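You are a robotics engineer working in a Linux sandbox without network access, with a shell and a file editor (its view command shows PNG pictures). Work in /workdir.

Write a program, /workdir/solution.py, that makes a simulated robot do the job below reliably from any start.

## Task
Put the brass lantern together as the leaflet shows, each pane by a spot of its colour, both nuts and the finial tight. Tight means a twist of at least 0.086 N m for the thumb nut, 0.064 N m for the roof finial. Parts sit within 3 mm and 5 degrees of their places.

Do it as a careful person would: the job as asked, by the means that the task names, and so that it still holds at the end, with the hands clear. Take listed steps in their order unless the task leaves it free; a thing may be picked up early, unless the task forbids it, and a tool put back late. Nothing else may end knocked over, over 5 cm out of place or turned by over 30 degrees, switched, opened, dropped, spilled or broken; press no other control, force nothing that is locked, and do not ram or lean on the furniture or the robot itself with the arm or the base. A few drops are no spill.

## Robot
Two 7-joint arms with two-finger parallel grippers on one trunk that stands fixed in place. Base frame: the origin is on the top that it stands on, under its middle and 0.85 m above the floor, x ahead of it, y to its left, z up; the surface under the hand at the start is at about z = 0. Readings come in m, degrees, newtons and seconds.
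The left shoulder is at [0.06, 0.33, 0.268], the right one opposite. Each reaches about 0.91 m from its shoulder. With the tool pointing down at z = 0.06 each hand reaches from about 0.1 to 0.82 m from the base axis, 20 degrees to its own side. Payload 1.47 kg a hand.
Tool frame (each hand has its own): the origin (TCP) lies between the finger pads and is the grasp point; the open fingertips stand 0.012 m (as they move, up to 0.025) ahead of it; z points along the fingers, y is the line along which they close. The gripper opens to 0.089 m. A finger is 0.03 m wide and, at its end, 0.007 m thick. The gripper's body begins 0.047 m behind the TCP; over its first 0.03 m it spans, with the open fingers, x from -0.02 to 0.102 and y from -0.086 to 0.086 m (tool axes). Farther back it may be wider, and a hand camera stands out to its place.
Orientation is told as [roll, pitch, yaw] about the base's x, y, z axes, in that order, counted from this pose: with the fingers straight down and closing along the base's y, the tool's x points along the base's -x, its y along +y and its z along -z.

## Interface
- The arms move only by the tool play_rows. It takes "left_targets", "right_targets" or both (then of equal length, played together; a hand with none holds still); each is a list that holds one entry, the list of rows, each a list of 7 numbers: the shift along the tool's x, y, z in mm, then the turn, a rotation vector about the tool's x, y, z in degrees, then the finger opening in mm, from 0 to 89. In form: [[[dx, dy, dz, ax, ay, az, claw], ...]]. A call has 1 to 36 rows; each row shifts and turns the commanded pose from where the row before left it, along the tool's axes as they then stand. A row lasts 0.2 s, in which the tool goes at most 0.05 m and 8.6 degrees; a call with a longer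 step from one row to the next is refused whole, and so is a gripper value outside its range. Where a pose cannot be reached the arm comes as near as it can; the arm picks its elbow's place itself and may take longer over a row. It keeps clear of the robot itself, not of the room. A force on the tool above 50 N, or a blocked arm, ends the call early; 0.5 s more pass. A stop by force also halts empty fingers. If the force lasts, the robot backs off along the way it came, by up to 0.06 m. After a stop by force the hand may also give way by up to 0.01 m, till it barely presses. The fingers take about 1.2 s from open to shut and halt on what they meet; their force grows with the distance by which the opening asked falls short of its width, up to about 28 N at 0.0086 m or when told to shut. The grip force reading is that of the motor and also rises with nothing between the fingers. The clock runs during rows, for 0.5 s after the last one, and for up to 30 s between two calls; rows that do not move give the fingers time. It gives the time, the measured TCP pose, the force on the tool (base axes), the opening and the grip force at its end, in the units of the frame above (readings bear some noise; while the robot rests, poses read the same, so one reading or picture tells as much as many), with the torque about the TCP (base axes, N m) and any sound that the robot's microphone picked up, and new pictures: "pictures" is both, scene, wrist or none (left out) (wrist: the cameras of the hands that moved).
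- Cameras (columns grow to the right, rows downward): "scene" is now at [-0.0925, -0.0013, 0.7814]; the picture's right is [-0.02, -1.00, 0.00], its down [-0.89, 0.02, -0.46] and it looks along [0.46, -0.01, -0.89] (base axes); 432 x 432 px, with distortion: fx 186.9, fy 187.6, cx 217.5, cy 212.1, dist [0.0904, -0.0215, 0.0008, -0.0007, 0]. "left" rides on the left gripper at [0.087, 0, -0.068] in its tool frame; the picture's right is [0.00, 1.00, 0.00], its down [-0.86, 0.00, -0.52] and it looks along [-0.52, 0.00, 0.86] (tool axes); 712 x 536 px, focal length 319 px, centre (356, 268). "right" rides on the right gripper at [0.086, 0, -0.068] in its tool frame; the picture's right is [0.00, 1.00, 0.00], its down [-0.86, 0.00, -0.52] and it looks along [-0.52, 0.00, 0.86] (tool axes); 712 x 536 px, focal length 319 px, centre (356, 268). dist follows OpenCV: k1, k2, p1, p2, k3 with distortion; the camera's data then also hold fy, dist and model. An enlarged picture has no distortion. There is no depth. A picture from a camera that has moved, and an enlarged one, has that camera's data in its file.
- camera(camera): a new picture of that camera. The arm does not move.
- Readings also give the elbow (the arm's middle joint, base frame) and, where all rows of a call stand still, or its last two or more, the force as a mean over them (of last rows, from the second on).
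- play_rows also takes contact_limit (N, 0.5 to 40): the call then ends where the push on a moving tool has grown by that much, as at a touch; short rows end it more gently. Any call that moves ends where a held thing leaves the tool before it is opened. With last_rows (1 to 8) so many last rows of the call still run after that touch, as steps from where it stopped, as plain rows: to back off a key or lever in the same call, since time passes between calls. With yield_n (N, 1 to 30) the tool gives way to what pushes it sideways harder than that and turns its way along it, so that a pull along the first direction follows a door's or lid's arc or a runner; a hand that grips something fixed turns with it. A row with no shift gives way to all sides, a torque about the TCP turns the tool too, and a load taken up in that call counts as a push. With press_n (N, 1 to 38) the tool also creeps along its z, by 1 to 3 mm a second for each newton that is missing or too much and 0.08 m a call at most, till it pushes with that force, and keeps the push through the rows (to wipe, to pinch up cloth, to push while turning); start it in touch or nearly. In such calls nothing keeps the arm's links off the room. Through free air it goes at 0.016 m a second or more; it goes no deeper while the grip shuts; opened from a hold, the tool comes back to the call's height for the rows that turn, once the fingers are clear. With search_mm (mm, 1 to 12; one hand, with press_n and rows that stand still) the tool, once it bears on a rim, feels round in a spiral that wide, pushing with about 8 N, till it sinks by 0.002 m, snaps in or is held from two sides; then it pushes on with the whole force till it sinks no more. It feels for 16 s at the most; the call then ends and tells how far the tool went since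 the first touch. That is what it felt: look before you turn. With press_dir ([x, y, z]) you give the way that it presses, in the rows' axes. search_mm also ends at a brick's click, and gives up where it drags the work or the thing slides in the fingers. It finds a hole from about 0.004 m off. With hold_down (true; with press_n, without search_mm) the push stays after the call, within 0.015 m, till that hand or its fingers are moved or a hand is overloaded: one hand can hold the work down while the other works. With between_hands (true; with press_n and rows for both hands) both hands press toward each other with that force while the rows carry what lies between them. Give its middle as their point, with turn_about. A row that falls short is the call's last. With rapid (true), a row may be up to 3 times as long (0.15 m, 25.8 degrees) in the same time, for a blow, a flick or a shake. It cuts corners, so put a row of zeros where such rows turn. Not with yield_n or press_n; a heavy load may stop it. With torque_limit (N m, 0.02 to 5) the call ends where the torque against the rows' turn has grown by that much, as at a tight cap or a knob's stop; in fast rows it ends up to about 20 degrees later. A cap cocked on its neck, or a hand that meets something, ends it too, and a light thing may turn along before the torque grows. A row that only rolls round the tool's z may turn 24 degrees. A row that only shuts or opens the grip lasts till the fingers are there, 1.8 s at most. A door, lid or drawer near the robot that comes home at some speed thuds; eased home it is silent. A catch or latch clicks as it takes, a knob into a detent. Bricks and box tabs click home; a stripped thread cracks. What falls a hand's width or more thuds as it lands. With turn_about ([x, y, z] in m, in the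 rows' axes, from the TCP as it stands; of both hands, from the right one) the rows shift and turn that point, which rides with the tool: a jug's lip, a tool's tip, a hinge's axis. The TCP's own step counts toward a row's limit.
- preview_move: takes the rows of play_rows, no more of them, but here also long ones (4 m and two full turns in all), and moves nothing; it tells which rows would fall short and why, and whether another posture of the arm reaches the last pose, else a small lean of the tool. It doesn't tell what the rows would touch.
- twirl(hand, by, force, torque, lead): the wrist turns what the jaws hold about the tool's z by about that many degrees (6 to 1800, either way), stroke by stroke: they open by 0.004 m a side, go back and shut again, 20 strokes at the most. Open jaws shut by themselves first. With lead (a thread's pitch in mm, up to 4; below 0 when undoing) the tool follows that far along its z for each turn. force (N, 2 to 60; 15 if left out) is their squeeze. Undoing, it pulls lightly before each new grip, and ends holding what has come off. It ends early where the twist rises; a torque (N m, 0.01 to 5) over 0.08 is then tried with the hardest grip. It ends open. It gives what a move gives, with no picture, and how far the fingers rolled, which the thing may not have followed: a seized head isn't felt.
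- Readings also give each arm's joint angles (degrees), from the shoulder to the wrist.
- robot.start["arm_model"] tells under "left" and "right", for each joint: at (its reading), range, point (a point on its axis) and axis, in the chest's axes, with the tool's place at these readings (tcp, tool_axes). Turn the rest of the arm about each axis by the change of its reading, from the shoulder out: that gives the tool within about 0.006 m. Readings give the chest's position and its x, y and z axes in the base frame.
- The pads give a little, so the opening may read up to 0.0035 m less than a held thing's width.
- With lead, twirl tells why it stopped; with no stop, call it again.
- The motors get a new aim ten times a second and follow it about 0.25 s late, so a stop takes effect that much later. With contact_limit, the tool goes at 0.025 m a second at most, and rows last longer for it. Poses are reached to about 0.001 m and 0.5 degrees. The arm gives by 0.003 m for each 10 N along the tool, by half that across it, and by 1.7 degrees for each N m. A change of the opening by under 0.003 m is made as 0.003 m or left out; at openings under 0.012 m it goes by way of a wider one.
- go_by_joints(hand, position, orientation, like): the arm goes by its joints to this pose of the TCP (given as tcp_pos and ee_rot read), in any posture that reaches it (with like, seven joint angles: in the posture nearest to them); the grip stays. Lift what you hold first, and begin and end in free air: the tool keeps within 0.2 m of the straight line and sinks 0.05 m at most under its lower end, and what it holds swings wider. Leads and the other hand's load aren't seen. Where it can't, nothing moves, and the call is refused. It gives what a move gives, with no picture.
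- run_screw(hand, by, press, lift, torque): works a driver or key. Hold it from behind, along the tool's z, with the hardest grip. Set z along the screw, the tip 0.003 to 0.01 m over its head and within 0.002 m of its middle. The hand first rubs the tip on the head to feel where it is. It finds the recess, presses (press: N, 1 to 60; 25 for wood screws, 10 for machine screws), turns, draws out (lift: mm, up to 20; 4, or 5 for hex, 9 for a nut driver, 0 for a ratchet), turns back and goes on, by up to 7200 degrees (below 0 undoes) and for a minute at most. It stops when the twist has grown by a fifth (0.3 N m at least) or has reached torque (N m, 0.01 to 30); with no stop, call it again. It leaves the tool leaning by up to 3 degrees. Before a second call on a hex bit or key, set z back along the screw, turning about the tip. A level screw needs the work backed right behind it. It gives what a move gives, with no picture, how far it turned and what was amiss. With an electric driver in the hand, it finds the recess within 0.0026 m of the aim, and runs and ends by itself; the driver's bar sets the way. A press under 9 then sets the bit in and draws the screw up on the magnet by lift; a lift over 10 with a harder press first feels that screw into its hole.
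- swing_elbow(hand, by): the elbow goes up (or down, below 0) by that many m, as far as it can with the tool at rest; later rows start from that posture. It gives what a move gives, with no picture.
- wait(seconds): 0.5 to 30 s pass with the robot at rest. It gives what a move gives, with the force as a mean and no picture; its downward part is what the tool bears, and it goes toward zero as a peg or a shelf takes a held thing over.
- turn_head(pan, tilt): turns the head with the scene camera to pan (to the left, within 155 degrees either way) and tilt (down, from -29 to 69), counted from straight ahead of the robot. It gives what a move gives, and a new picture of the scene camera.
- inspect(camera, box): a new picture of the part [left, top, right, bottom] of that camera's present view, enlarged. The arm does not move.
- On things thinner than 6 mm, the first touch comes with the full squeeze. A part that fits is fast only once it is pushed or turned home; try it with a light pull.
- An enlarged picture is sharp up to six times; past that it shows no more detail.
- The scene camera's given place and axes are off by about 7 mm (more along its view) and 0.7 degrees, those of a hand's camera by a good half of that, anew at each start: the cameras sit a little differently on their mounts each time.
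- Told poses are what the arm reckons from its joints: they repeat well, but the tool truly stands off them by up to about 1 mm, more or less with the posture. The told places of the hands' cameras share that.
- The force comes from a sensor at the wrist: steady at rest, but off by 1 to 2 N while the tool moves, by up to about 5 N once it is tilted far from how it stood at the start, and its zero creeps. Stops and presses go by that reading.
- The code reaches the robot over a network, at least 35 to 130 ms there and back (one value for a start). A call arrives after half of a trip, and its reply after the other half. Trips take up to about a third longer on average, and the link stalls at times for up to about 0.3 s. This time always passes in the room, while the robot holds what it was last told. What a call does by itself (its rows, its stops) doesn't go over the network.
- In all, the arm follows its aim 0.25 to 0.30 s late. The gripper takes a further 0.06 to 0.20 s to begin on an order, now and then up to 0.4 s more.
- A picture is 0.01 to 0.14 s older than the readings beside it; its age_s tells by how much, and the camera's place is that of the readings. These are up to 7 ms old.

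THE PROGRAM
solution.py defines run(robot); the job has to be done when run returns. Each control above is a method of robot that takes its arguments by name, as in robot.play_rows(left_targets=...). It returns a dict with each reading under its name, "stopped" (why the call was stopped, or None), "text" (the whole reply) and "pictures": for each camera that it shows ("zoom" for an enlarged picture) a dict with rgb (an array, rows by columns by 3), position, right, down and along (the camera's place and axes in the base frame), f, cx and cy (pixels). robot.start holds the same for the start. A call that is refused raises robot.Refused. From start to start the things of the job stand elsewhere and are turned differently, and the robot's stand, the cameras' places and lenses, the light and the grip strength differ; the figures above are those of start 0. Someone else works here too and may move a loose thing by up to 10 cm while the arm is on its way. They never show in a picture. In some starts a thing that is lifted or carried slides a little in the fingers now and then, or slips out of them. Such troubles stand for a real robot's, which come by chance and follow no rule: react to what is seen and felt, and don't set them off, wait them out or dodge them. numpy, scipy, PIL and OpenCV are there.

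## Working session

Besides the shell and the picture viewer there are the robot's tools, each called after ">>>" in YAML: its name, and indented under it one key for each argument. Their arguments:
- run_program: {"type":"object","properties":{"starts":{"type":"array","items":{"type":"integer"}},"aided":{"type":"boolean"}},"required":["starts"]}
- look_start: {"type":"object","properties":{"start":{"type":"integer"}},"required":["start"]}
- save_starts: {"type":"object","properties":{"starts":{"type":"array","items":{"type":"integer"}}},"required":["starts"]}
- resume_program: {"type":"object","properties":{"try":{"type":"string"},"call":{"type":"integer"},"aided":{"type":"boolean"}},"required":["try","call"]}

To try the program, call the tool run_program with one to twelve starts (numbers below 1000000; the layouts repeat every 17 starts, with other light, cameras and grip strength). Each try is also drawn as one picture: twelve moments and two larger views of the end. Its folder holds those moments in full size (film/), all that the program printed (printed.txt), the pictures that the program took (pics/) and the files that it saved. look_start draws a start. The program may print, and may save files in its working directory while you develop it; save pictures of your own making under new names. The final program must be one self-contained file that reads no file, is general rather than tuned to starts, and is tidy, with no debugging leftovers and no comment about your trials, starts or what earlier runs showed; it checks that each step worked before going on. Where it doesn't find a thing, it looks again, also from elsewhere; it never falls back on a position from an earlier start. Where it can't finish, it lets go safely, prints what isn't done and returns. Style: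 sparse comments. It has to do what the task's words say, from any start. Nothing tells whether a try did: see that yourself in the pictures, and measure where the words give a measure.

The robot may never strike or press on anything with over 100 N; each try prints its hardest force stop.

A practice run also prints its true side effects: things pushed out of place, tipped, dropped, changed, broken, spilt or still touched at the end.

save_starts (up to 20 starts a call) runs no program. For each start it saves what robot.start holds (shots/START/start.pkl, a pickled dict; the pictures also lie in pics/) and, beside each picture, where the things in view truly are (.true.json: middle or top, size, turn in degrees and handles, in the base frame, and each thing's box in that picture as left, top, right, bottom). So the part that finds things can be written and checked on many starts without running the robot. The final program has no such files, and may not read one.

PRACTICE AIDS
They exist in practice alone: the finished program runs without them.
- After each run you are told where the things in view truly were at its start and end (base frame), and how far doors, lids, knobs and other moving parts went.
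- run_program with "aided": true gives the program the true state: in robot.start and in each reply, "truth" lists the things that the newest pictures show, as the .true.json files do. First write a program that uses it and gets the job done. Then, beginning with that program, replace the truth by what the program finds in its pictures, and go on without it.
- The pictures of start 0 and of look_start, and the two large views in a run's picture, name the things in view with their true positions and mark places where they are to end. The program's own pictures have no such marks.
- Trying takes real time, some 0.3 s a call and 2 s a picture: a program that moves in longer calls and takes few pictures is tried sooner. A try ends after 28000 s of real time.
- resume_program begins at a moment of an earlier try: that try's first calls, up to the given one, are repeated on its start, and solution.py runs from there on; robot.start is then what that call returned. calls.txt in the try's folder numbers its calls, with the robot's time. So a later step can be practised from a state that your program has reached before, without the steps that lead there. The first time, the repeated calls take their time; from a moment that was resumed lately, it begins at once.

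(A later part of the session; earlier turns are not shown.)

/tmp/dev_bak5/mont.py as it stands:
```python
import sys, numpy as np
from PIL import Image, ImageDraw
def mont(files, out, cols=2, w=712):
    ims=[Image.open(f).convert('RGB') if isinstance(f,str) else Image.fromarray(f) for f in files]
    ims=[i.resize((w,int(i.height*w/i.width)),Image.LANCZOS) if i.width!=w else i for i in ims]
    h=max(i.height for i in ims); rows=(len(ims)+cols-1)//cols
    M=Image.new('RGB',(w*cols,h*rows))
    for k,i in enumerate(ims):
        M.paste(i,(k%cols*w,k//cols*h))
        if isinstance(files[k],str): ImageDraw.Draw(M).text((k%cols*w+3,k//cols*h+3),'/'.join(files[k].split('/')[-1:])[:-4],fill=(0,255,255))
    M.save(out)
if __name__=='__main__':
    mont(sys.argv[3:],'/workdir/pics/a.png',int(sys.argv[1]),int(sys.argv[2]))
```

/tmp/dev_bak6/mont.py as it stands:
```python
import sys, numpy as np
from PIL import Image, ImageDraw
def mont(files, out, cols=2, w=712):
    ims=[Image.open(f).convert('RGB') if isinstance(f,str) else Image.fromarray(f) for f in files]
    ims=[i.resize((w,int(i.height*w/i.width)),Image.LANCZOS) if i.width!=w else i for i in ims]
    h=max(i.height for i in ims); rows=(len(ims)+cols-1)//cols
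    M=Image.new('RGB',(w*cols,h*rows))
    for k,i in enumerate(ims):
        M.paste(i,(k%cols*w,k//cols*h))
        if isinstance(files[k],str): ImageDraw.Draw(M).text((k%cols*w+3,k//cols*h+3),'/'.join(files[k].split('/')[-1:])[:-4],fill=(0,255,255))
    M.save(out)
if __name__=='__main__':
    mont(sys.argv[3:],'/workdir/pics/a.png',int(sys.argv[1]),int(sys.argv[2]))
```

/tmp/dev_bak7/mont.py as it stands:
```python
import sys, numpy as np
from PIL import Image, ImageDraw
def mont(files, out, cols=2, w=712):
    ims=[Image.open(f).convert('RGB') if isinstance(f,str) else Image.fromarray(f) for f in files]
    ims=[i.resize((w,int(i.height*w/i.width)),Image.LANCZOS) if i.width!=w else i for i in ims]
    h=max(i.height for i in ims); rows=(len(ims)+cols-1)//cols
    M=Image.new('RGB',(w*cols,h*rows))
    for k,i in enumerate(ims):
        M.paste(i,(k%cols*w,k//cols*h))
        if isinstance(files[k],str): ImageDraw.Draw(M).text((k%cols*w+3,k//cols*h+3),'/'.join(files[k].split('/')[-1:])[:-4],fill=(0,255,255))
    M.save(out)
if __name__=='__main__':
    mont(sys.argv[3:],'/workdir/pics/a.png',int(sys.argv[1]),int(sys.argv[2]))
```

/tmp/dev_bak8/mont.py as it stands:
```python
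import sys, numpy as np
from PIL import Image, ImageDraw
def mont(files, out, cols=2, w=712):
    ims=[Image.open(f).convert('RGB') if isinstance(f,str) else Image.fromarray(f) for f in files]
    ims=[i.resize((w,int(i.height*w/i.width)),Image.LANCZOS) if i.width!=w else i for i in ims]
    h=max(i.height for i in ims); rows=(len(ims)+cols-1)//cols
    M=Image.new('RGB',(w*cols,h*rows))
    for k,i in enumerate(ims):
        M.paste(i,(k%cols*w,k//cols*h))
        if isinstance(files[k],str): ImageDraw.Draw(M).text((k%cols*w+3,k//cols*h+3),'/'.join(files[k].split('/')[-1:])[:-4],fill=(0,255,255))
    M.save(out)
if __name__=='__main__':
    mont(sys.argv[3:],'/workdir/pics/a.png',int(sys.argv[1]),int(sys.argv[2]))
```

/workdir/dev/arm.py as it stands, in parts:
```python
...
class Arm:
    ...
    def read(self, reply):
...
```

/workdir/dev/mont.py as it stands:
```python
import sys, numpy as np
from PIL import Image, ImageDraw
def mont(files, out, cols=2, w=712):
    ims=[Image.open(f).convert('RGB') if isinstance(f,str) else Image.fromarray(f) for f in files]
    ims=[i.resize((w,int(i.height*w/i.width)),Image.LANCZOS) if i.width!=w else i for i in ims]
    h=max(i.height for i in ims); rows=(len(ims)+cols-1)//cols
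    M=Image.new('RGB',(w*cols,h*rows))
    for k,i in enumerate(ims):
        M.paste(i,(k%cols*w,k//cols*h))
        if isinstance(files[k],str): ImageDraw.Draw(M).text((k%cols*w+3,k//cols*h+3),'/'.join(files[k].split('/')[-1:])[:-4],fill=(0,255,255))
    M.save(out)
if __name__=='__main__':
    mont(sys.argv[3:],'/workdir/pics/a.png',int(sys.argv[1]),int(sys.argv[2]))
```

View /workdir/pics/a.png

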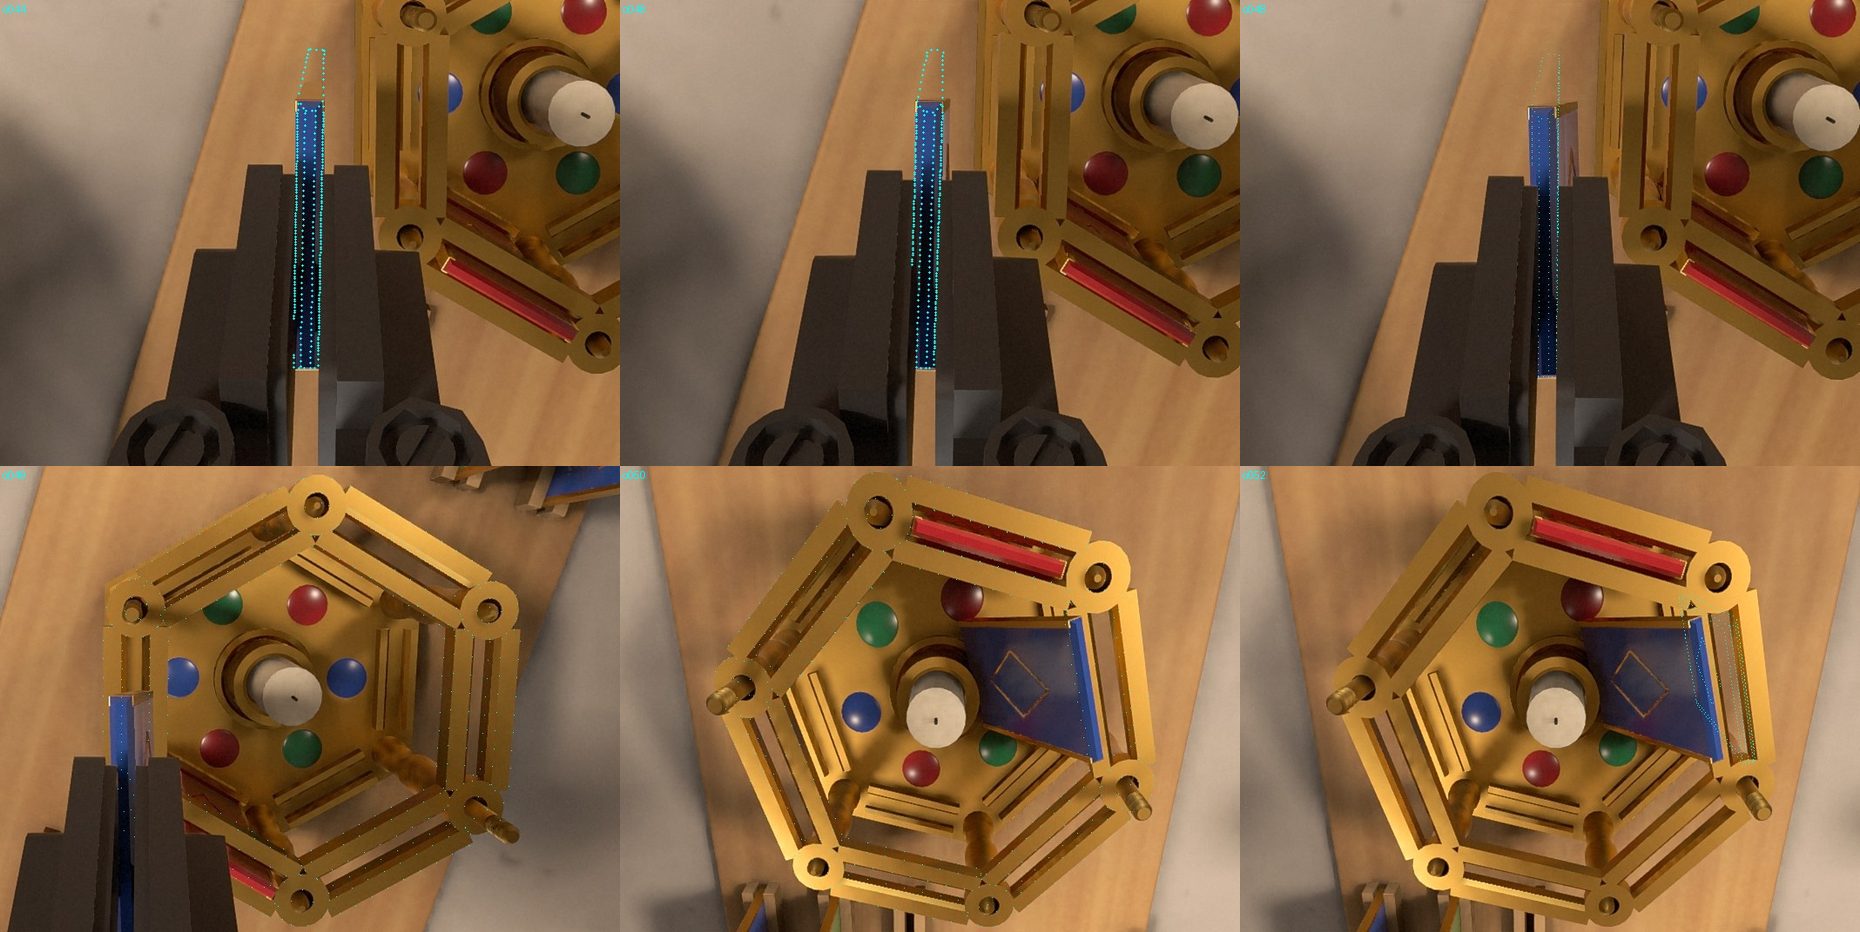

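```bash
cd /workdir/runs; python - <<'E'
import glob,re
for d in sorted(glob.glob('03[23]_start*')):
    try: L=open(d+'/log.txt').read().splitlines()
    except: continue
    row=None
    for l in L:
        if 'plan seat' in l and 'pane' in l:
            if row: print(row)
            w=l.split(); row='%s %s tilt %2.0f |'%(d[:3]+d[9:],w[5][0],float(w[-1]))
        elif 'plan' in l and row: print(row); row=None
        elif row and 'marks' in l: row+=' M'+re.sub(r'(\.\d)\d+',r'\1',l.split('marks')[1].strip())
        elif row and ' hold ' in l: row+=' H'+l[l.index('['):l.index(']')+1]+' %.2f'%float(l[l.index(']')+1:].split()[0])+l[l.index('#'):]
        elif row and 'lowered' in l: row+=' L%.0f'%float(l[l.index(']')+1:].split()[0])
        elif row and 'setback' in l: row+=' SB'
    if row: print(row)
E
```

```text
03219 r tilt  0 | M3 [-0.4 0.0 0.0] H[-0.9 0.8 0.4 0.5 0.4 -0.3] 0.56#32 L1
03219 l tilt  0 | M3 [1.1 0.8 0.4] H[-1.1 0.2 -0.3 -0.1 0.5 1.1] 0.49#37 L0
03219 l tilt  0 | M3 [0.4 0.5 -0.1] H[-0.1 -1.1 -0.7 -0.4 0.3 0.1] 0.50#42 L1
03219 l tilt  0 | M3 [0.6 0.6 -0.1] H[-0.2 -0.7 -0.9 -0.0 0.4 0.1] 0.54#47 L1
03219 l tilt 16 | M2 [1.3 1.1] H[-1.3 0.2 -0.6 0.1 0.2 -0.4] 0.37#52 L-0
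03219 l tilt 25 | M2 [-0.1 1.7] H[0.1 -0.1 -0.2 0.0 1.1 0.1] 0.47#57 L0
03224 r tilt  0 | M3 [0.4 0.3 -0.2] H[-0.2 -0.1 -0.5 0.2 0.4 0.1] 0.58#36 L2
03224 l tilt  0 | M3 [2.0 1.4 0.6] H[-1.8 0.6 -0.9 0.5 0.9 0.1] 0.44#41 L2
03224 l tilt  0 | M3 [0.3 0.5 -0.8] H[0.7 0.5 -1.3 0.1 0.4 -0.5] 0.39#46 L3
03224 l tilt  0 | M3 [-0.5 -0.7 -1.4] H[0.4 1.0 0.2 0.5 0.6 -0.1] 0.44#51 L2
03224 l tilt 16 | M3 [1.1 0.9 0.8] H[-1.1 -0.3 -0.5 0.3 0.2 -0.5] 0.45#56 L1
03224 l tilt 25 | M2 [-1.1 -0.3] H[-0.9 1.0 -0.7 0.3 0.4 -0.1] 0.45#61 L2
03225 r tilt  0 | M3 [-1.9 -1.7 -1.3] H[-1.3 0.5 -1.3 -0.2 0.3 -0.1] 0.51#38 L2
03225 l tilt  0 | M3 [1.8 1.7 1.4] H[-1.3 0.5 -1.2 -0.3 0.1 0.2] 0.37#43 L2
03225 l tilt  0 | M3 [1.3 0.9 0.4] H[-1.2 -0.5 -0.5 -0.2 0.6 0.5] 0.40#48 L1
03225 r tilt 10 | M3 [-0.6 -0.4 0.0] H[-0.4 0.4 -0.5 0.8 0.4 0.6] 0.48#53 L1
03225 r tilt 16 | M3 [0.1 -0.4 -0.5] H[-1.0 -0.2 1.0 0.1 0.6 -0.7] 0.45#58 L-1
03225 r tilt 25 | M3 [-0.2 -1.9 1.4] H[3.3 0.3 -4.4 0.3 -0.9 -0.4] 0.54#63 L3 L3
03229 l tilt  0 | M3 [-0.5 -0.5 -1.4] H[0.7 0.6 -0.2 0.1 0.5 -0.2] 0.57#36 L1
03229 r tilt  0 | M3 [-1.3 -1.0 -0.6] H[-1.1 0.3 -0.6 -0.3 0.4 0.2] 0.55#41 L2
03229 r tilt 16 | M3 [-0.3 -0.8 -0.5] H[-0.3 0.2 1.1 0.0 0.2 0.9] 0.48#46 L-1
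03229 r tilt 16 | M3 [-0.9 -0.3 0.0] H[-1.1 0.4 -0.0 0.2 0.7 0.3] 0.56#51 L1
03229 r tilt 16 | M3 [-0.9 -0.9 -0.5] H[-0.6 0.6 -0.8 0.5 0.1 0.9] 0.45#56 L2
03229 r tilt 25 | M2 [0.3 0.1] H[-0.6 0.1 0.2 0.0 0.2 0.8] 0.38#61 L1
03230 l tilt  0 | SB
03230 r tilt  0 | M3 [1.7 1.0 1.1] H[-2.0 0.4 -0.2 0.4 0.5 0.1] 0.54#45 L1
03230 r tilt 16 | M3 [-1.1 -0.2 0.6] H[-1.2 0.5 -0.1 0.5 1.2 0.3] 0.57#50 L1
03230 r tilt 16 | M2 [2.1 1.1] H[-2.6 0.3 -0.1 -0.1 1.3 0.2] 0.41#55 L0
03230 r tilt 16 | SB
03230 r tilt 16 | M3 [1.5 1.1 1.3] H[-1.7 -0.0 -0.3 -0.5 0.2 0.1] 0.45#63 L1
03230 r tilt 25 | M2 [1.4 0.7] H[-2.0 -0.0 0.2 -0.4 0.7 0.1] 0.50#68 L-1
03230 r tilt 10 | M3 [-1.8 -0.9 -1.2] H[-2.5 -0.4 0.4 -0.0 0.5 -0.1] 0.44#81 L-0
03231 l tilt  0 | M3 [0.4 0.1 -0.4] H[-0.5 -0.7 -0.1 0.0 0.6 0.1] 0.51#31 L2
03231 r tilt  0 | M3 [1.4 0.8 0.8] H[-1.7 -0.1 -0.1 0.0 0.5 0.2] 0.58#36 L1
03231 r tilt 16 | M3 [1.1 1.3 1.2] H[-0.6 1.0 -1.0 0.6 -0.1 0.1] 0.39#41 L1
03231 r tilt 16 | M2 [0.9 0.4] H[-1.2 0.3 0.0 0.4 0.6 0.0] 0.43#46 L0
03231 r tilt 10 | M3 [0.2 0.0 2.9] H[-1.1 1.0 1.5 0.7 -1.5 -0.5] 0.47#51 L80 M2 [0.3 0.4] H[-1.2 1.2 1.1 1.0 -1.7 -1.2] 0.51#53 L80 M2 [0.0 -4.4] H[-5.8 0.9 6.6 0.6 5.4 -1.9] 0.56#55 L73 L73 M3 [-0.2 4.6 6.4] H[-0.9 1.0 0.3 0.6 0.2 -1.9] 0.57#57 L82 M3 [0.0 -0.3 5.8] H[-2.8 0.7 3.6 0.5 -3.1 -1.8] 0.51#59 L77 M2 [0.0 -7.6] H[-11.2 1.1 13.6 0.8 10.0 -1.8] 0.42#61 L38 L29 L26 L24 L23 SB M2 [0.2 12.3] H[-11.0 1.3 13.1 0.8 2.0 -2.0] 0.48#63 L-1
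03231 l tilt 16 | M3 [-1.1 -0.4 -0.9] H[-1.7 -0.2 0.6 -0.3 0.4 -1.0] 0.65#67 L1
03231 r tilt 25 | M3 [-0.9 -0.6 0.6] H[-0.1 0.2 -1.3 -0.1 0.7 -0.8] 0.69#72 L2
03332 r tilt  0 | M3 [-0.9 -0.6 -0.4] H[-0.5 0.5 -0.7 0.4 0.2 0.4] 0.50#33 L1
03332 r tilt  0 | M3 [-0.4 0.2 0.4] H[-0.7 0.4 0.3 0.5 0.6 0.4] 0.48#38 L0
03332 r tilt  0 | M3 [-0.4 -0.6 0.2] H[0.2 0.5 -1.0 0.2 0.2 0.2] 0.54#43 L1
03332 l tilt  0 | M3 [0.4 0.2 -0.6] H[-0.2 -0.6 -0.5 -0.0 0.6 -0.0] 0.56#48 L1
03332 l tilt 10 | M3 [0.1 0.0 -0.4] H[-0.2 1.4 -0.1 0.4 0.4 -1.1] 0.50#53 L0
03332 l tilt 10 | M3 [0.7 0.4 0.0] H[-0.5 0.9 -0.4 0.3 0.4 -1.0] 0.52#58 L0
03333 l tilt  0 | SB
03333 l tilt  0 | M3 [0.3 0.3 -0.6] H[0.2 0.9 -0.8 -0.0 0.5 0.6] 0.51#38 L2
03333 r tilt 10 | M3 [1.4 1.2 0.3] H[-0.7 -0.2 -1.3 -0.2 0.5 -0.3] 0.42#43 L2
03333 r tilt 16 | M3 [0.0 0.6 1.2] H[-0.1 0.8 0.2 0.6 0.9 0.3] 0.57#48 L1
03333 r tilt 16 | M3 [-1.0 -0.6 -0.3] H[-0.7 0.9 -0.6 0.3 0.4 0.4] 0.41#53 L2
03333 r tilt 25 | M3 [0.3 -0.1 -0.1] H[-1.0 0.3 0.8 -0.4 0.3 0.7] 0.47#58 L-0
03333 r tilt 33 | M2 [0.9 0.9] H[-0.6 -0.3 -0.7 -0.2 -0.2 0.2] 0.39#63 L1
03334 r tilt  0 | M3 [-1.1 -0.6 -0.2] H[-0.8 0.9 -0.6 0.4 0.5 -0.4] 0.66#32 L2
03334 l tilt  0 | SB
03334 r tilt  0 | M3 [0.3 -0.2 -0.4] H[-0.6 -0.4 0.4 -0.0 0.5 0.2] 0.60#40 L1
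03334 l tilt  0 | M3 [0.8 1.1 0.4] H[0.0 -1.1 -1.3 -1.1 0.0 -0.6] 0.52#45 L1
03334 l tilt  0 | M3 [0.4 0.4 -0.2] H[-0.0 -0.5 -0.7 0.1 0.3 -0.5] 0.58#50 L1
03334 l tilt 16 | M3 [1.3 0.8 0.9] H[-1.2 0.7 -0.3 0.2 0.2 -0.8] 0.37#55 L-0
03334 l tilt 25 | M2 [0.3 2.4] H[-0.1 1.2 0.6 0.4 1.6 -0.7] 0.51#60 L-0
03335 l tilt  0 | M3 [0.3 -0.1 -0.8] H[-0.3 -0.8 -0.1 0.5 0.7 -0.3] 0.54#39 L2
03335 r tilt 25 | M2 [0.2 -1.1] H[-2.0 -0.5 2.5 -0.5 0.8 1.0] 0.43#44 L89 L89 M2 [-0.4 -1.1] H[-2.8 -0.7 4.4 -0.7 1.1 1.6] 0.45#46 L84 M2 [0.1 0.0] H[-3.2 -0.7 4.6 0.2 1.3 0.4] 0.44#48 L87 L86 L14 L12 L11 SB
03335 l tilt 16 | M3 [0.0 0.1 1.5] H[0.4 -0.5 -0.6 -0.4 0.8 -0.2] 0.56#56 L2
03335 l tilt 33 | M3 [-0.3 0.1 1.6] H[0.2 -1.2 -0.7 -0.7 1.1 0.1] 0.64#61 L1
03335 l tilt 16 | M3 [-1.0 -1.0 0.3] H[-0.2 -0.0 -1.4 -0.8 0.5 0.0] 0.64#66 L2
03335 r tilt 33 | M2 [1.0 -0.5] H[-3.0 -0.7 3.0 -0.1 0.1 0.6] 0.59#71 L82 M2 [0.0 -0.1] H[-3.3 -0.9 3.5 -0.2 0.1 0.6] 0.57#73 L82 M2 [0.0 -0.1] H[-3.6 -0.9 3.9 -0.2 0.2 0.7] 0.58#75 L81 M2 [0.0 0.1] H[-3.3 -0.6 3.5 -0.2 0.1 0.6] 0.57#77 L1 SB SB SB SB SB SB SB SB SB
03337 r tilt  0 | M3 [-0.3 -0.1 0.4] H[-0.2 0.4 -0.3 0.2 0.4 0.3] 0.57#39 L2
03337 r tilt  0 | M3 [-0.6 0.1 0.6] H[-0.8 0.2 0.1 -0.3 0.8 0.4] 0.48#44 L1
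03337 r tilt  0 | M3 [0.0 -0.2 0.8] H[0.5 -0.4 -0.8 -0.3 0.4 -0.0] 0.54#49 L2
03337 l tilt  0 | M3 [0.2 0.0 -1.2] H[0.1 -0.7 -0.4 -0.5 0.8 -0.4] 0.57#54 L2
03337 l tilt 10 | M3 [1.3 0.7 0.8] H[-1.1 0.5 -0.3 0.1 0.2 0.1] 0.38#59 L0
03337 l tilt 10 | M3 [0.7 0.5 0.4] H[-0.4 0.4 -0.5 0.1 0.1 0.3] 0.56#64 L1
03339 r tilt  0 | M3 [0.6 0.3 0.0] H[-0.4 -0.2 -0.4 0.6 0.3 0.8] 0.61#31 L1
03339 l tilt  0 | M3 [1.5 0.6 1.0] H[-1.5 -0.6 -0.1 0.0 0.3 0.3] 0.52#36 L1
03339 l tilt  0 | M3 [0.0 0.0 -1.0] H[0.2 0.7 -0.4 0.4 0.6 0.4] 0.51#41 L1
03339 l tilt  0 | M3 [-0.3 -0.6 -1.4] H[0.1 1.0 0.4 -0.0 0.7 -0.3] 0.45#46 L1
03339 l tilt 16 | M3 [1.1 0.3 0.3] H[-1.5 -0.5 0.4 0.6 0.5 0.2] 0.44#51 L-0
03339 l tilt 25 | M2 [-1.5 -1.0] H[-0.7 0.3 -1.4 -0.1 -0.0 0.6] 0.58#56 L2
03344 r tilt  0 | M3 [-1.4 -1.5 -0.4] H[-0.2 -0.5 -1.9 -0.2 0.3 -0.2] 0.44#40 L3
03344 l tilt  0 | M3 [-2.8 -3.3 -2.2] H[0.7 -1.1 3.7 -0.7 0.1 -0.3] 0.54#45 L-0
03344 l tilt  0 | M3 [1.1 0.8 0.0] H[-0.4 0.3 -1.0 0.1 0.5 0.4] 0.51#50 L1
03344 l tilt  0 | M3 [0.4 0.0 -0.4] H[-0.5 0.4 -0.1 0.4 0.6 0.5] 0.47#55 L0
03344 l tilt 16 | M3 [2.1 -0.8 1.3] H[-4.6 0.6 3.7 0.2 0.7 0.4] 0.41#60 L-4
03344 l tilt 25 | M2 [-0.8 0.3] H[-0.5 -0.8 -0.7 0.1 0.7 0.3] 0.49#65 L1
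03345 l tilt  0 | M3 [0.9 0.2 0.0] H[-0.9 -0.5 -0.1 0.1 0.6 -0.4] 0.56#36 L2
03345 l tilt  0 | M3 [0.3 -0.6 -0.4] H[-0.9 1.3 1.0 0.4 0.6 -1.6] 0.57#41 L1
03345 l tilt  0 | M3 [1.7 1.3 0.4] H[-0.9 0.5 -1.5 0.3 0.6 0.4] 0.59#46 L3 M3 [0.1 0.2 0.2] H[-0.9 0.6 -1.7 0.4 0.5 0.4] 0.58#48 L3 M3 [-0.1 -0.1 0.0] H[-0.8 0.7 -1.6 0.6 0.4 0.4] 0.59#50 L84 M3 [0.4 0.4 0.4] H[-1.0 0.8 -2.0 0.8 0.4 0.4] 0.58#52 L4 L4 L4 M3 [-0.4 -0.4 -0.4] H[-0.8 0.7 -1.6 0.8 0.4 0.3] 0.61#54 L84 M3 [0.1 0.1 0.2] H[-0.9 1.0 -1.6 0.7 0.4 -0.1] 0.51#56 L84 SB M3 [-0.6 -0.7 -1.1] H[-0.6 1.3 -1.1 0.4 0.8 -1.5] 0.65#58 L10 M3 [-0.6 -0.3 -0.4] H[-0.1 1.4 -0.9 0.3 0.7 -1.5] 0.63#59 L14 M3 [0.0 0.1 0.0] H[0.1 1.4 -1.1 0.3 0.6 -1.5] 0.66#60 L15 M3 [-0.1 -0.4 0.2] H[-0.3 1.5 -0.3 0.3 0.5 -1.6] 0.62#61 L14 M3 [0.3 0.5 0.2] H[-0.1 1.5 -1.1 0.2 0.5 -1.5] 0.65#62 L15 M3 [0.1 -0.1 0.0] H[-0.5 1.5 -0.8 0.3 0.6 -1.6] 0.63#63 L14
03345 l tilt  0 | M3 [-0.3 -0.4 -1.1] H[0.3 -0.3 0.0 -0.1 0.5 0.4] 0.53#67 L1
03345 l tilt 16 | M2 [0.5 0.3] H[0.1 0.3 -1.1 0.0 0.1 -0.6] 0.48#72 L2
03345 l tilt 25 | M3 [0.3 0.7 1.8] H[0.3 -0.4 -0.0 -0.7 1.0 0.2] 0.64#77 L1
03345 r tilt 16 | M3 [0.0 -0.4 -0.3] H[-0.3 -1.0 0.5 -0.8 0.3 -0.1] 0.54#86 L0
```

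```bash
cd /workdir/runs/033_start45; n=$(grep -n "does not go in" log.txt | cut -d: -f1); sed -n "$((n-32)),$((n+32))p" log.txt | cut -c1-170; python ../../dev/mont.py 3 620 o045.jpg o046.jpg o058.jpg o059.jpg o061.jpg o064.jpg
```

```text
S355
359/677 sight blue pane [0.2762 -0.1952 0.0584] d [-0.0013 0.0005 0.0000] tilt 0.295 0.6915 0.8696 #43
361/681 sight blue pane [0.2763 -0.1952 0.0583] d [0.0001 0.0000 -0.0001] tilt 0.123 0.6339 0.8643 #44
361/681 plan seat blue pane left 90 -170.6 cost 3.832 tilt 0.0001146 
365/688 sight blue pane [0.2764 -0.1953 0.0582] d [0.0001 -0.0001 -0.0001] tilt 0.3431 0.5698 0.8241 #45
368/693 grip blue pane 0.0044 [-0.2 -0.1 0.7 0.3 -0.2 -0.1] 
374/701 marks 3 [1.7 1.3 0.4] 
374/701 hold blue pane [-0.9 0.5 -1.5 0.3 0.6 0.4] 0.5926 0.0044 #46
376/703 lantern crown [0.2898 0.0072 0.1028] d [0.0 0.1 -0.2 0.0 0.0 0.2] 0.6315 #47
378/712 lowered [-0.8 0.7 -3.0] 3.053 [-0.6 0.1 1.5] 
383/719 marks 3 [0.1562 0.2384 0.2198] 
383/719 hold blue pane [-0.9 0.6 -1.7 0.4 0.5 0.4] 0.5839 0.0044 #48
385/720 lantern crown [0.2896 0.0070 0.1028] d [-0.2 -0.1 -0.0 -0.0 -0.0 0.2] 0.6428 #49
387/729 lowered [-1.1 0.8 -3.1] 3.131 [-0.6 0.3 1.2] 
392/736 marks 3 [-0.1562 -0.1192 0.0000] 
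392/736 hold blue pane [-0.8 0.7 -1.6 0.6 0.4 0.4] 0.5899 0.0044 #50
394/738 lantern crown [0.2890 0.0064 0.1028] d [-0.7 -0.5 -0.0 -0.0 0.0 0.2] 0.6561 #51
396/740 lowered [-0.9 1.4 -83.7] 83.75 [-0.1000 0.0000 0.6000] 
401/746 marks 3 [0.4691 0.4774 0.4385] 
401/746 hold blue pane [-1.0 0.8 -2.0 0.8 0.4 0.4] 0.5801 0.0044 #52
403/747 lantern crown [0.2892 0.0066 0.1028] d [0.2 0.1 -0.0 -0.0 -0.0 0.0] 0.6228 #53
405/756 lowered [-0.6 1.0 -3.6] 3.637 [-1.1 0.8 1.1] 
407/758 lowered [0.0 1.5 -3.6] 3.637 [-1.1 0.6 1.1] 
409/759 lowered [-0.7 1.7 -3.9] 3.937 [-0.5000 -0.1000 0.4000] 
414/767 marks 3 [-0.4694 -0.4778 -0.4377] 
414/767 hold blue pane [-0.8 0.7 -1.6 0.8 0.4 0.3] 0.6117 0.0044 #54
416/768 lantern crown [0.2893 0.0067 0.1025] d [0.1 0.1 -0.2 0.0 0.0 -0.5] 0.6433 #55
418/771 lowered [-0.5 1.5 -84.1] 84.08 [0.2000 0.1000 0.5000] 
423/776 marks 3 [0.1564 0.1195 0.2195] 
423/776 hold blue pane [-0.9 1.0 -1.6 0.7 0.4 -0.1] 0.5053 0.0044 #56
425/778 lantern crown [0.2894 0.0063 0.1029] d [0.0 -0.4 0.3 -0.0 -0.0 -0.1] 0.641 #57
427/781 lowered [-1.0 1.4 -83.8] 83.81 [0.0 0.4 1.4] 
428 setback: the blue pane does not go in
433/791 marks 3 [-0.6 -0.7 -1.1] 
433/791 hold blue pane [-0.6 1.3 -1.1 0.4 0.8 -1.5] 0.6475 0.0044 #58
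435/794 lowered [-1.4 0.1 -10.4] 10.44 [0.1 -0.1 -2.0] 
437/796 marks 3 [-0.6222 -0.3563 -0.4464] 
437/796 hold blue pane [-0.1 1.4 -0.9 0.3 0.7 -1.5] 0.632 0.0044 #59
439/799 lowered [0.0 0.0 -14.3] 14.33 [0.0000 0.3000 0.6000] 
441/800 marks 3 [0.0000 0.1186 0.0000] 
441/800 hold blue pane [0.1 1.4 -1.1 0.3 0.6 -1.5] 0.657 0.0044 #60
443/803 lowered [-0.3 -0.3 -14.8] 14.84 [0.0000 0.1000 0.9000] 
445/804 marks 3 [-0.1555 -0.4767 0.2234] 
445/804 hold blue pane [-0.3 1.5 -0.3 0.3 0.5 -1.6] 0.6226 0.0044 #61
447/807 lowered [-0.4 0.3 -14.1] 14.08 [0.0000 -0.1000 0.4000] 
449/809 marks 3 [0.3115 0.5949 0.2222] 
449/809 hold blue pane [-0.1 1.5 -1.1 0.2 0.5 -1.5] 0.6522 0.0044 #62
451/812 lowered [-0.1 -0.1 -14.5] 14.51 [0.2000 0.3000 0.9000] 
453/813 marks 3 [0.1560 -0.1197 0.0000] 
453/813 hold blue pane [-0.5 1.5 -0.8 0.3 0.6 -1.6] 0.6276 0.0044 #63
455/816 lowered [0.1 -0.3 -14.1] 14.1 [0.5 0.1 1.0] 
481/856 search [('blue pane', ([0.337, -0.208, 0.019], 90, -108))] 
S481
485/869 sight blue pane [0.1972 -0.1199 0.0585] d [-0.0007 -0.0005 0.0000] tilt 0.2325 0.6506 0.891 #64
487/874 sight blue pane [0.1974 -0.1200 0.0584] d [0.0001 -0.0001 -0.0001] tilt 0.08076 0.6511 0.9081 #65
487/874 plan seat blue pane left 89.99 9.474 cost 3.496 tilt 0.0001146 
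500/897 sight blue pane [0.1972 -0.1201 0.0583] d [-0.0002 -0.0001 -0.0001] tilt 0.2643 0.5995 0.7454 #66
503/902 grip blue pane 0.0044 [-0.2 -0.2 -0.3 0.2 0.0 0.2] 
508/910 marks 3 [-0.3 -0.4 -1.1] 
508/910 hold blue pane [0.3 -0.3 0.0 -0.1 0.5 0.4] 0.5265 0.0044 #67
510/911 lantern crown [0.2892 0.0060 0.1033] d [-0.3 -0.3 0.4 0.0 0.1 -0.1] 0.6491 #68
512/920 lowered [-0.5196 -0.2188 -0.8196] 0.8242 [0.1 0.4 1.7] 
S514
518/928 sight green pane [0.2366 -0.1952 0.0585] d [-0.0017 -0.0010 0.0000] tilt 0.2758 0.6324 0.877 #69
520/934 sight green pane [0.2364 -0.1953 0.0584] d [-0.0002 -0.0001 -0.0001] tilt 0.09292 0.5801 0.8692 #70
```

View /workdir/pics/a.png

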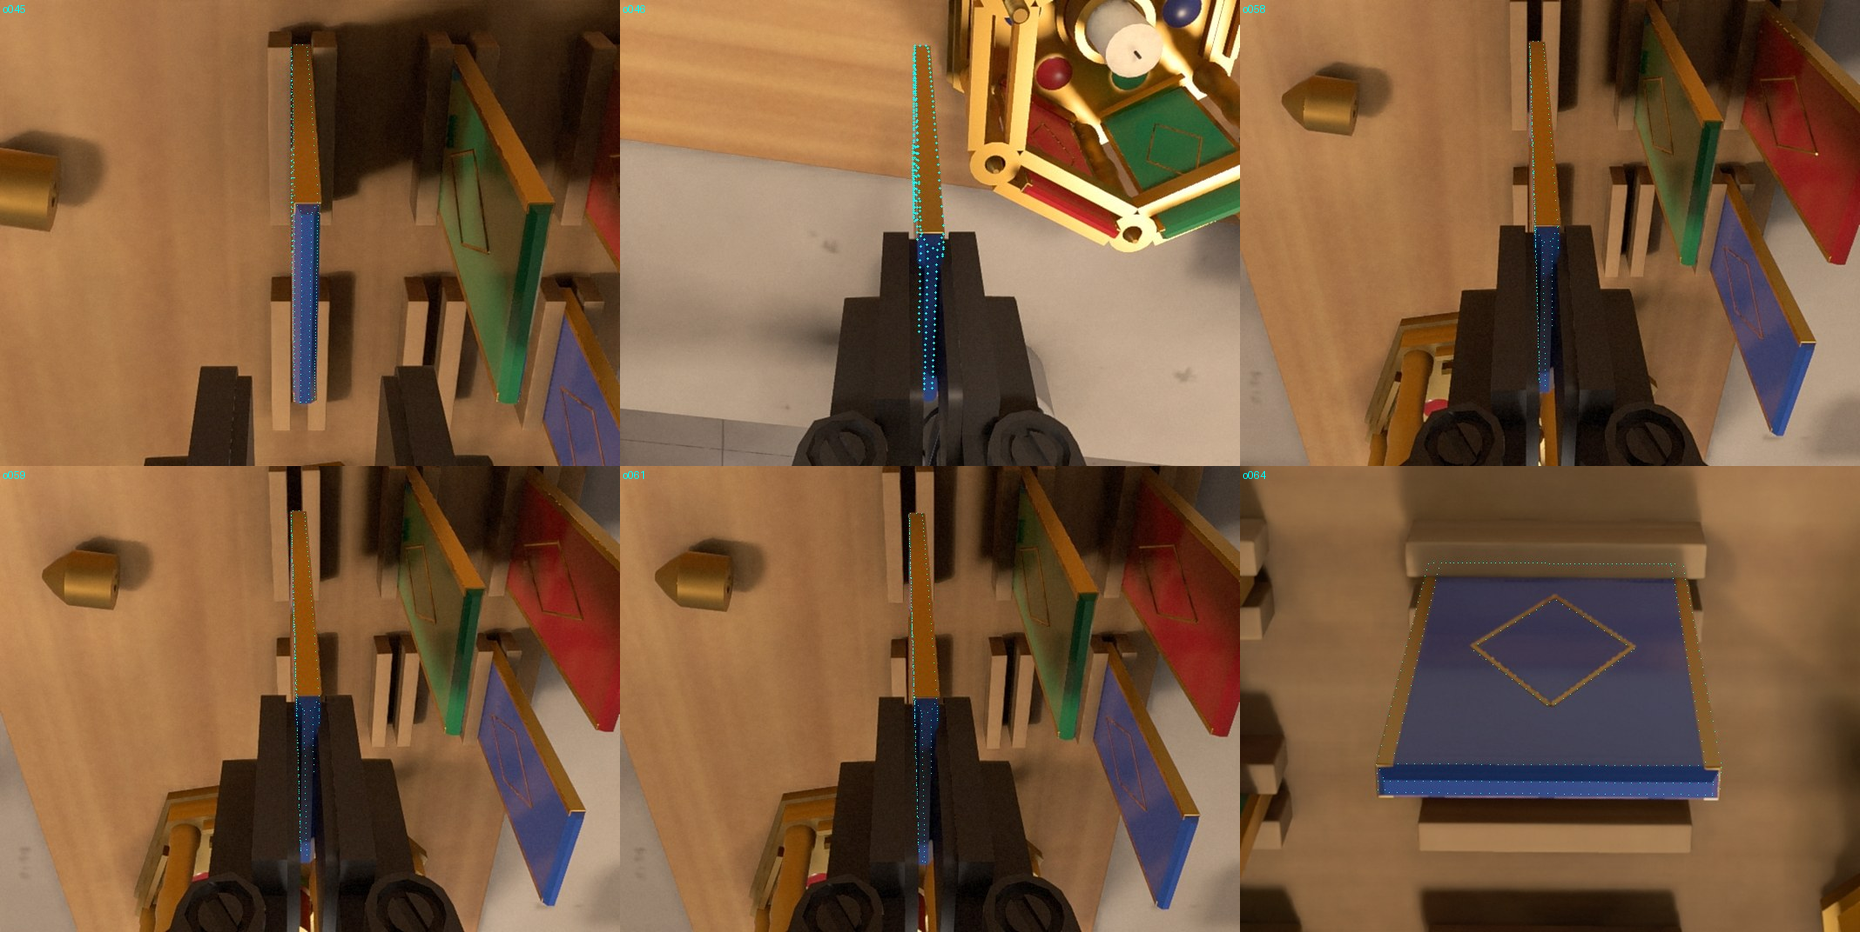

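```bash
cd /workdir/runs/033_start34; sed -n '760,768p' calls.txt | cut -c1-420; python ../../dev/mont.py 2 800 o094.jpg o092.jpg; ls film | head -20; grep -n "plan move finial" ../0*/log.txt | cut -c1-150 | awk -F: '!s[$1]++'
```

```text
760 1762.7 s go_by_joints
761 1764.2 s go_by_joints
762 1772.0 s play_rows
763 1772.1 s inspect
764 1773.5 s play_rows
765 1775.8 s play_rows
766 1777.8 s play_rows
767 1779.4 s go_by_joints
768 1781.1 s go_by_joints
00_0s.png
01_48s.png
02_95s.png
03_213s.png
04_337s.png
05_519s.png
06_715s.png
07_884s.png
08_1101s.png
09_1552s.png
10_1977s.png
11_2372s.png
../032_start19/log.txt:192:664/1589 plan move finial right None [-0.4824 -0.2339 -0.8442] [0.3228 -0.3141 0.0264] [0.0 1.0 0.0] 21.44 
../032_start24/log.txt:202:714/1708 plan move finial right None [-0.4197 0.2685 -0.8671] [0.3385 -0.2437 0.0264] [-0.0 -1.0 0.0] 18.94 
../032_start25/log.txt:208:664/1610 plan move finial right None [-0.1306 -0.5127 -0.8486] [0.3336 -0.2594 0.0264] [-0.0 -1.0 0.0] 19.14 
../032_start29/log.txt:219:753/1843 plan move finial right 35 [-0.5578 -0.1395 -0.8181] [0.3330 -0.3910 0.0120] [0.0 0.0 1.0] 8.466 
../032_start30/log.txt:254:829/1928 plan move finial right None [-0.4991 0.0361 -0.8658] [0.3347 -0.4131 0.0264] [0.0 1.0 0.0] 15.22 
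../032_start31/log.txt:219:682/1590 plan move finial right None [-0.4971 0.0396 -0.8668] [0.3245 -0.4149 0.0264] [0.0 1.0 0.0] 18.11 
../033_start32/log.txt:211:703/1627 plan move finial left 30 [-0.3489 -0.3990 -0.8480] [0.3628 -0.1305 0.0128] [0.0863 0.0121 0.9962] 9.597 
../033_start33/log.txt:235:820/1966 plan move finial right None [-0.4895 0.1180 -0.8640] [0.3319 -0.4022 0.0264] [0.0 1.0 0.0] 19.85 
../033_start34/log.txt:218:758/1747 plan move finial right 35 [-0.5713 0.1810 -0.8005] [0.3333 -0.3119 0.0120] [0.0 0.0 1.0] 26.68 
../033_start37/log.txt:201:690/1656 plan move finial right 35 [-0.5350 0.2110 -0.8181] [0.3530 -0.2025 0.0120] [0.0 0.0 1.0] 8.311 
../033_start39/log.txt:209:707/1670 plan move finial right None [-0.3266 -0.3362 -0.8834] [0.2021 0.1368 0.0264] [0.8660 0.5000 0.0000] 18.33 
../033_start44/log.txt:210:720/1690 plan move finial right 35 [-0.0121 -0.5952 -0.8035] [0.3515 -0.3020 0.0120] [0.0 0.0 1.0] 14.19 
../033_start45/log.txt:273:842/1901 plan move finial left None [-0.2970 -0.2779 -0.9135] [0.3824 -0.2002 0.0264] [-0.8660 0.5000 0.0000] 28.53 
```

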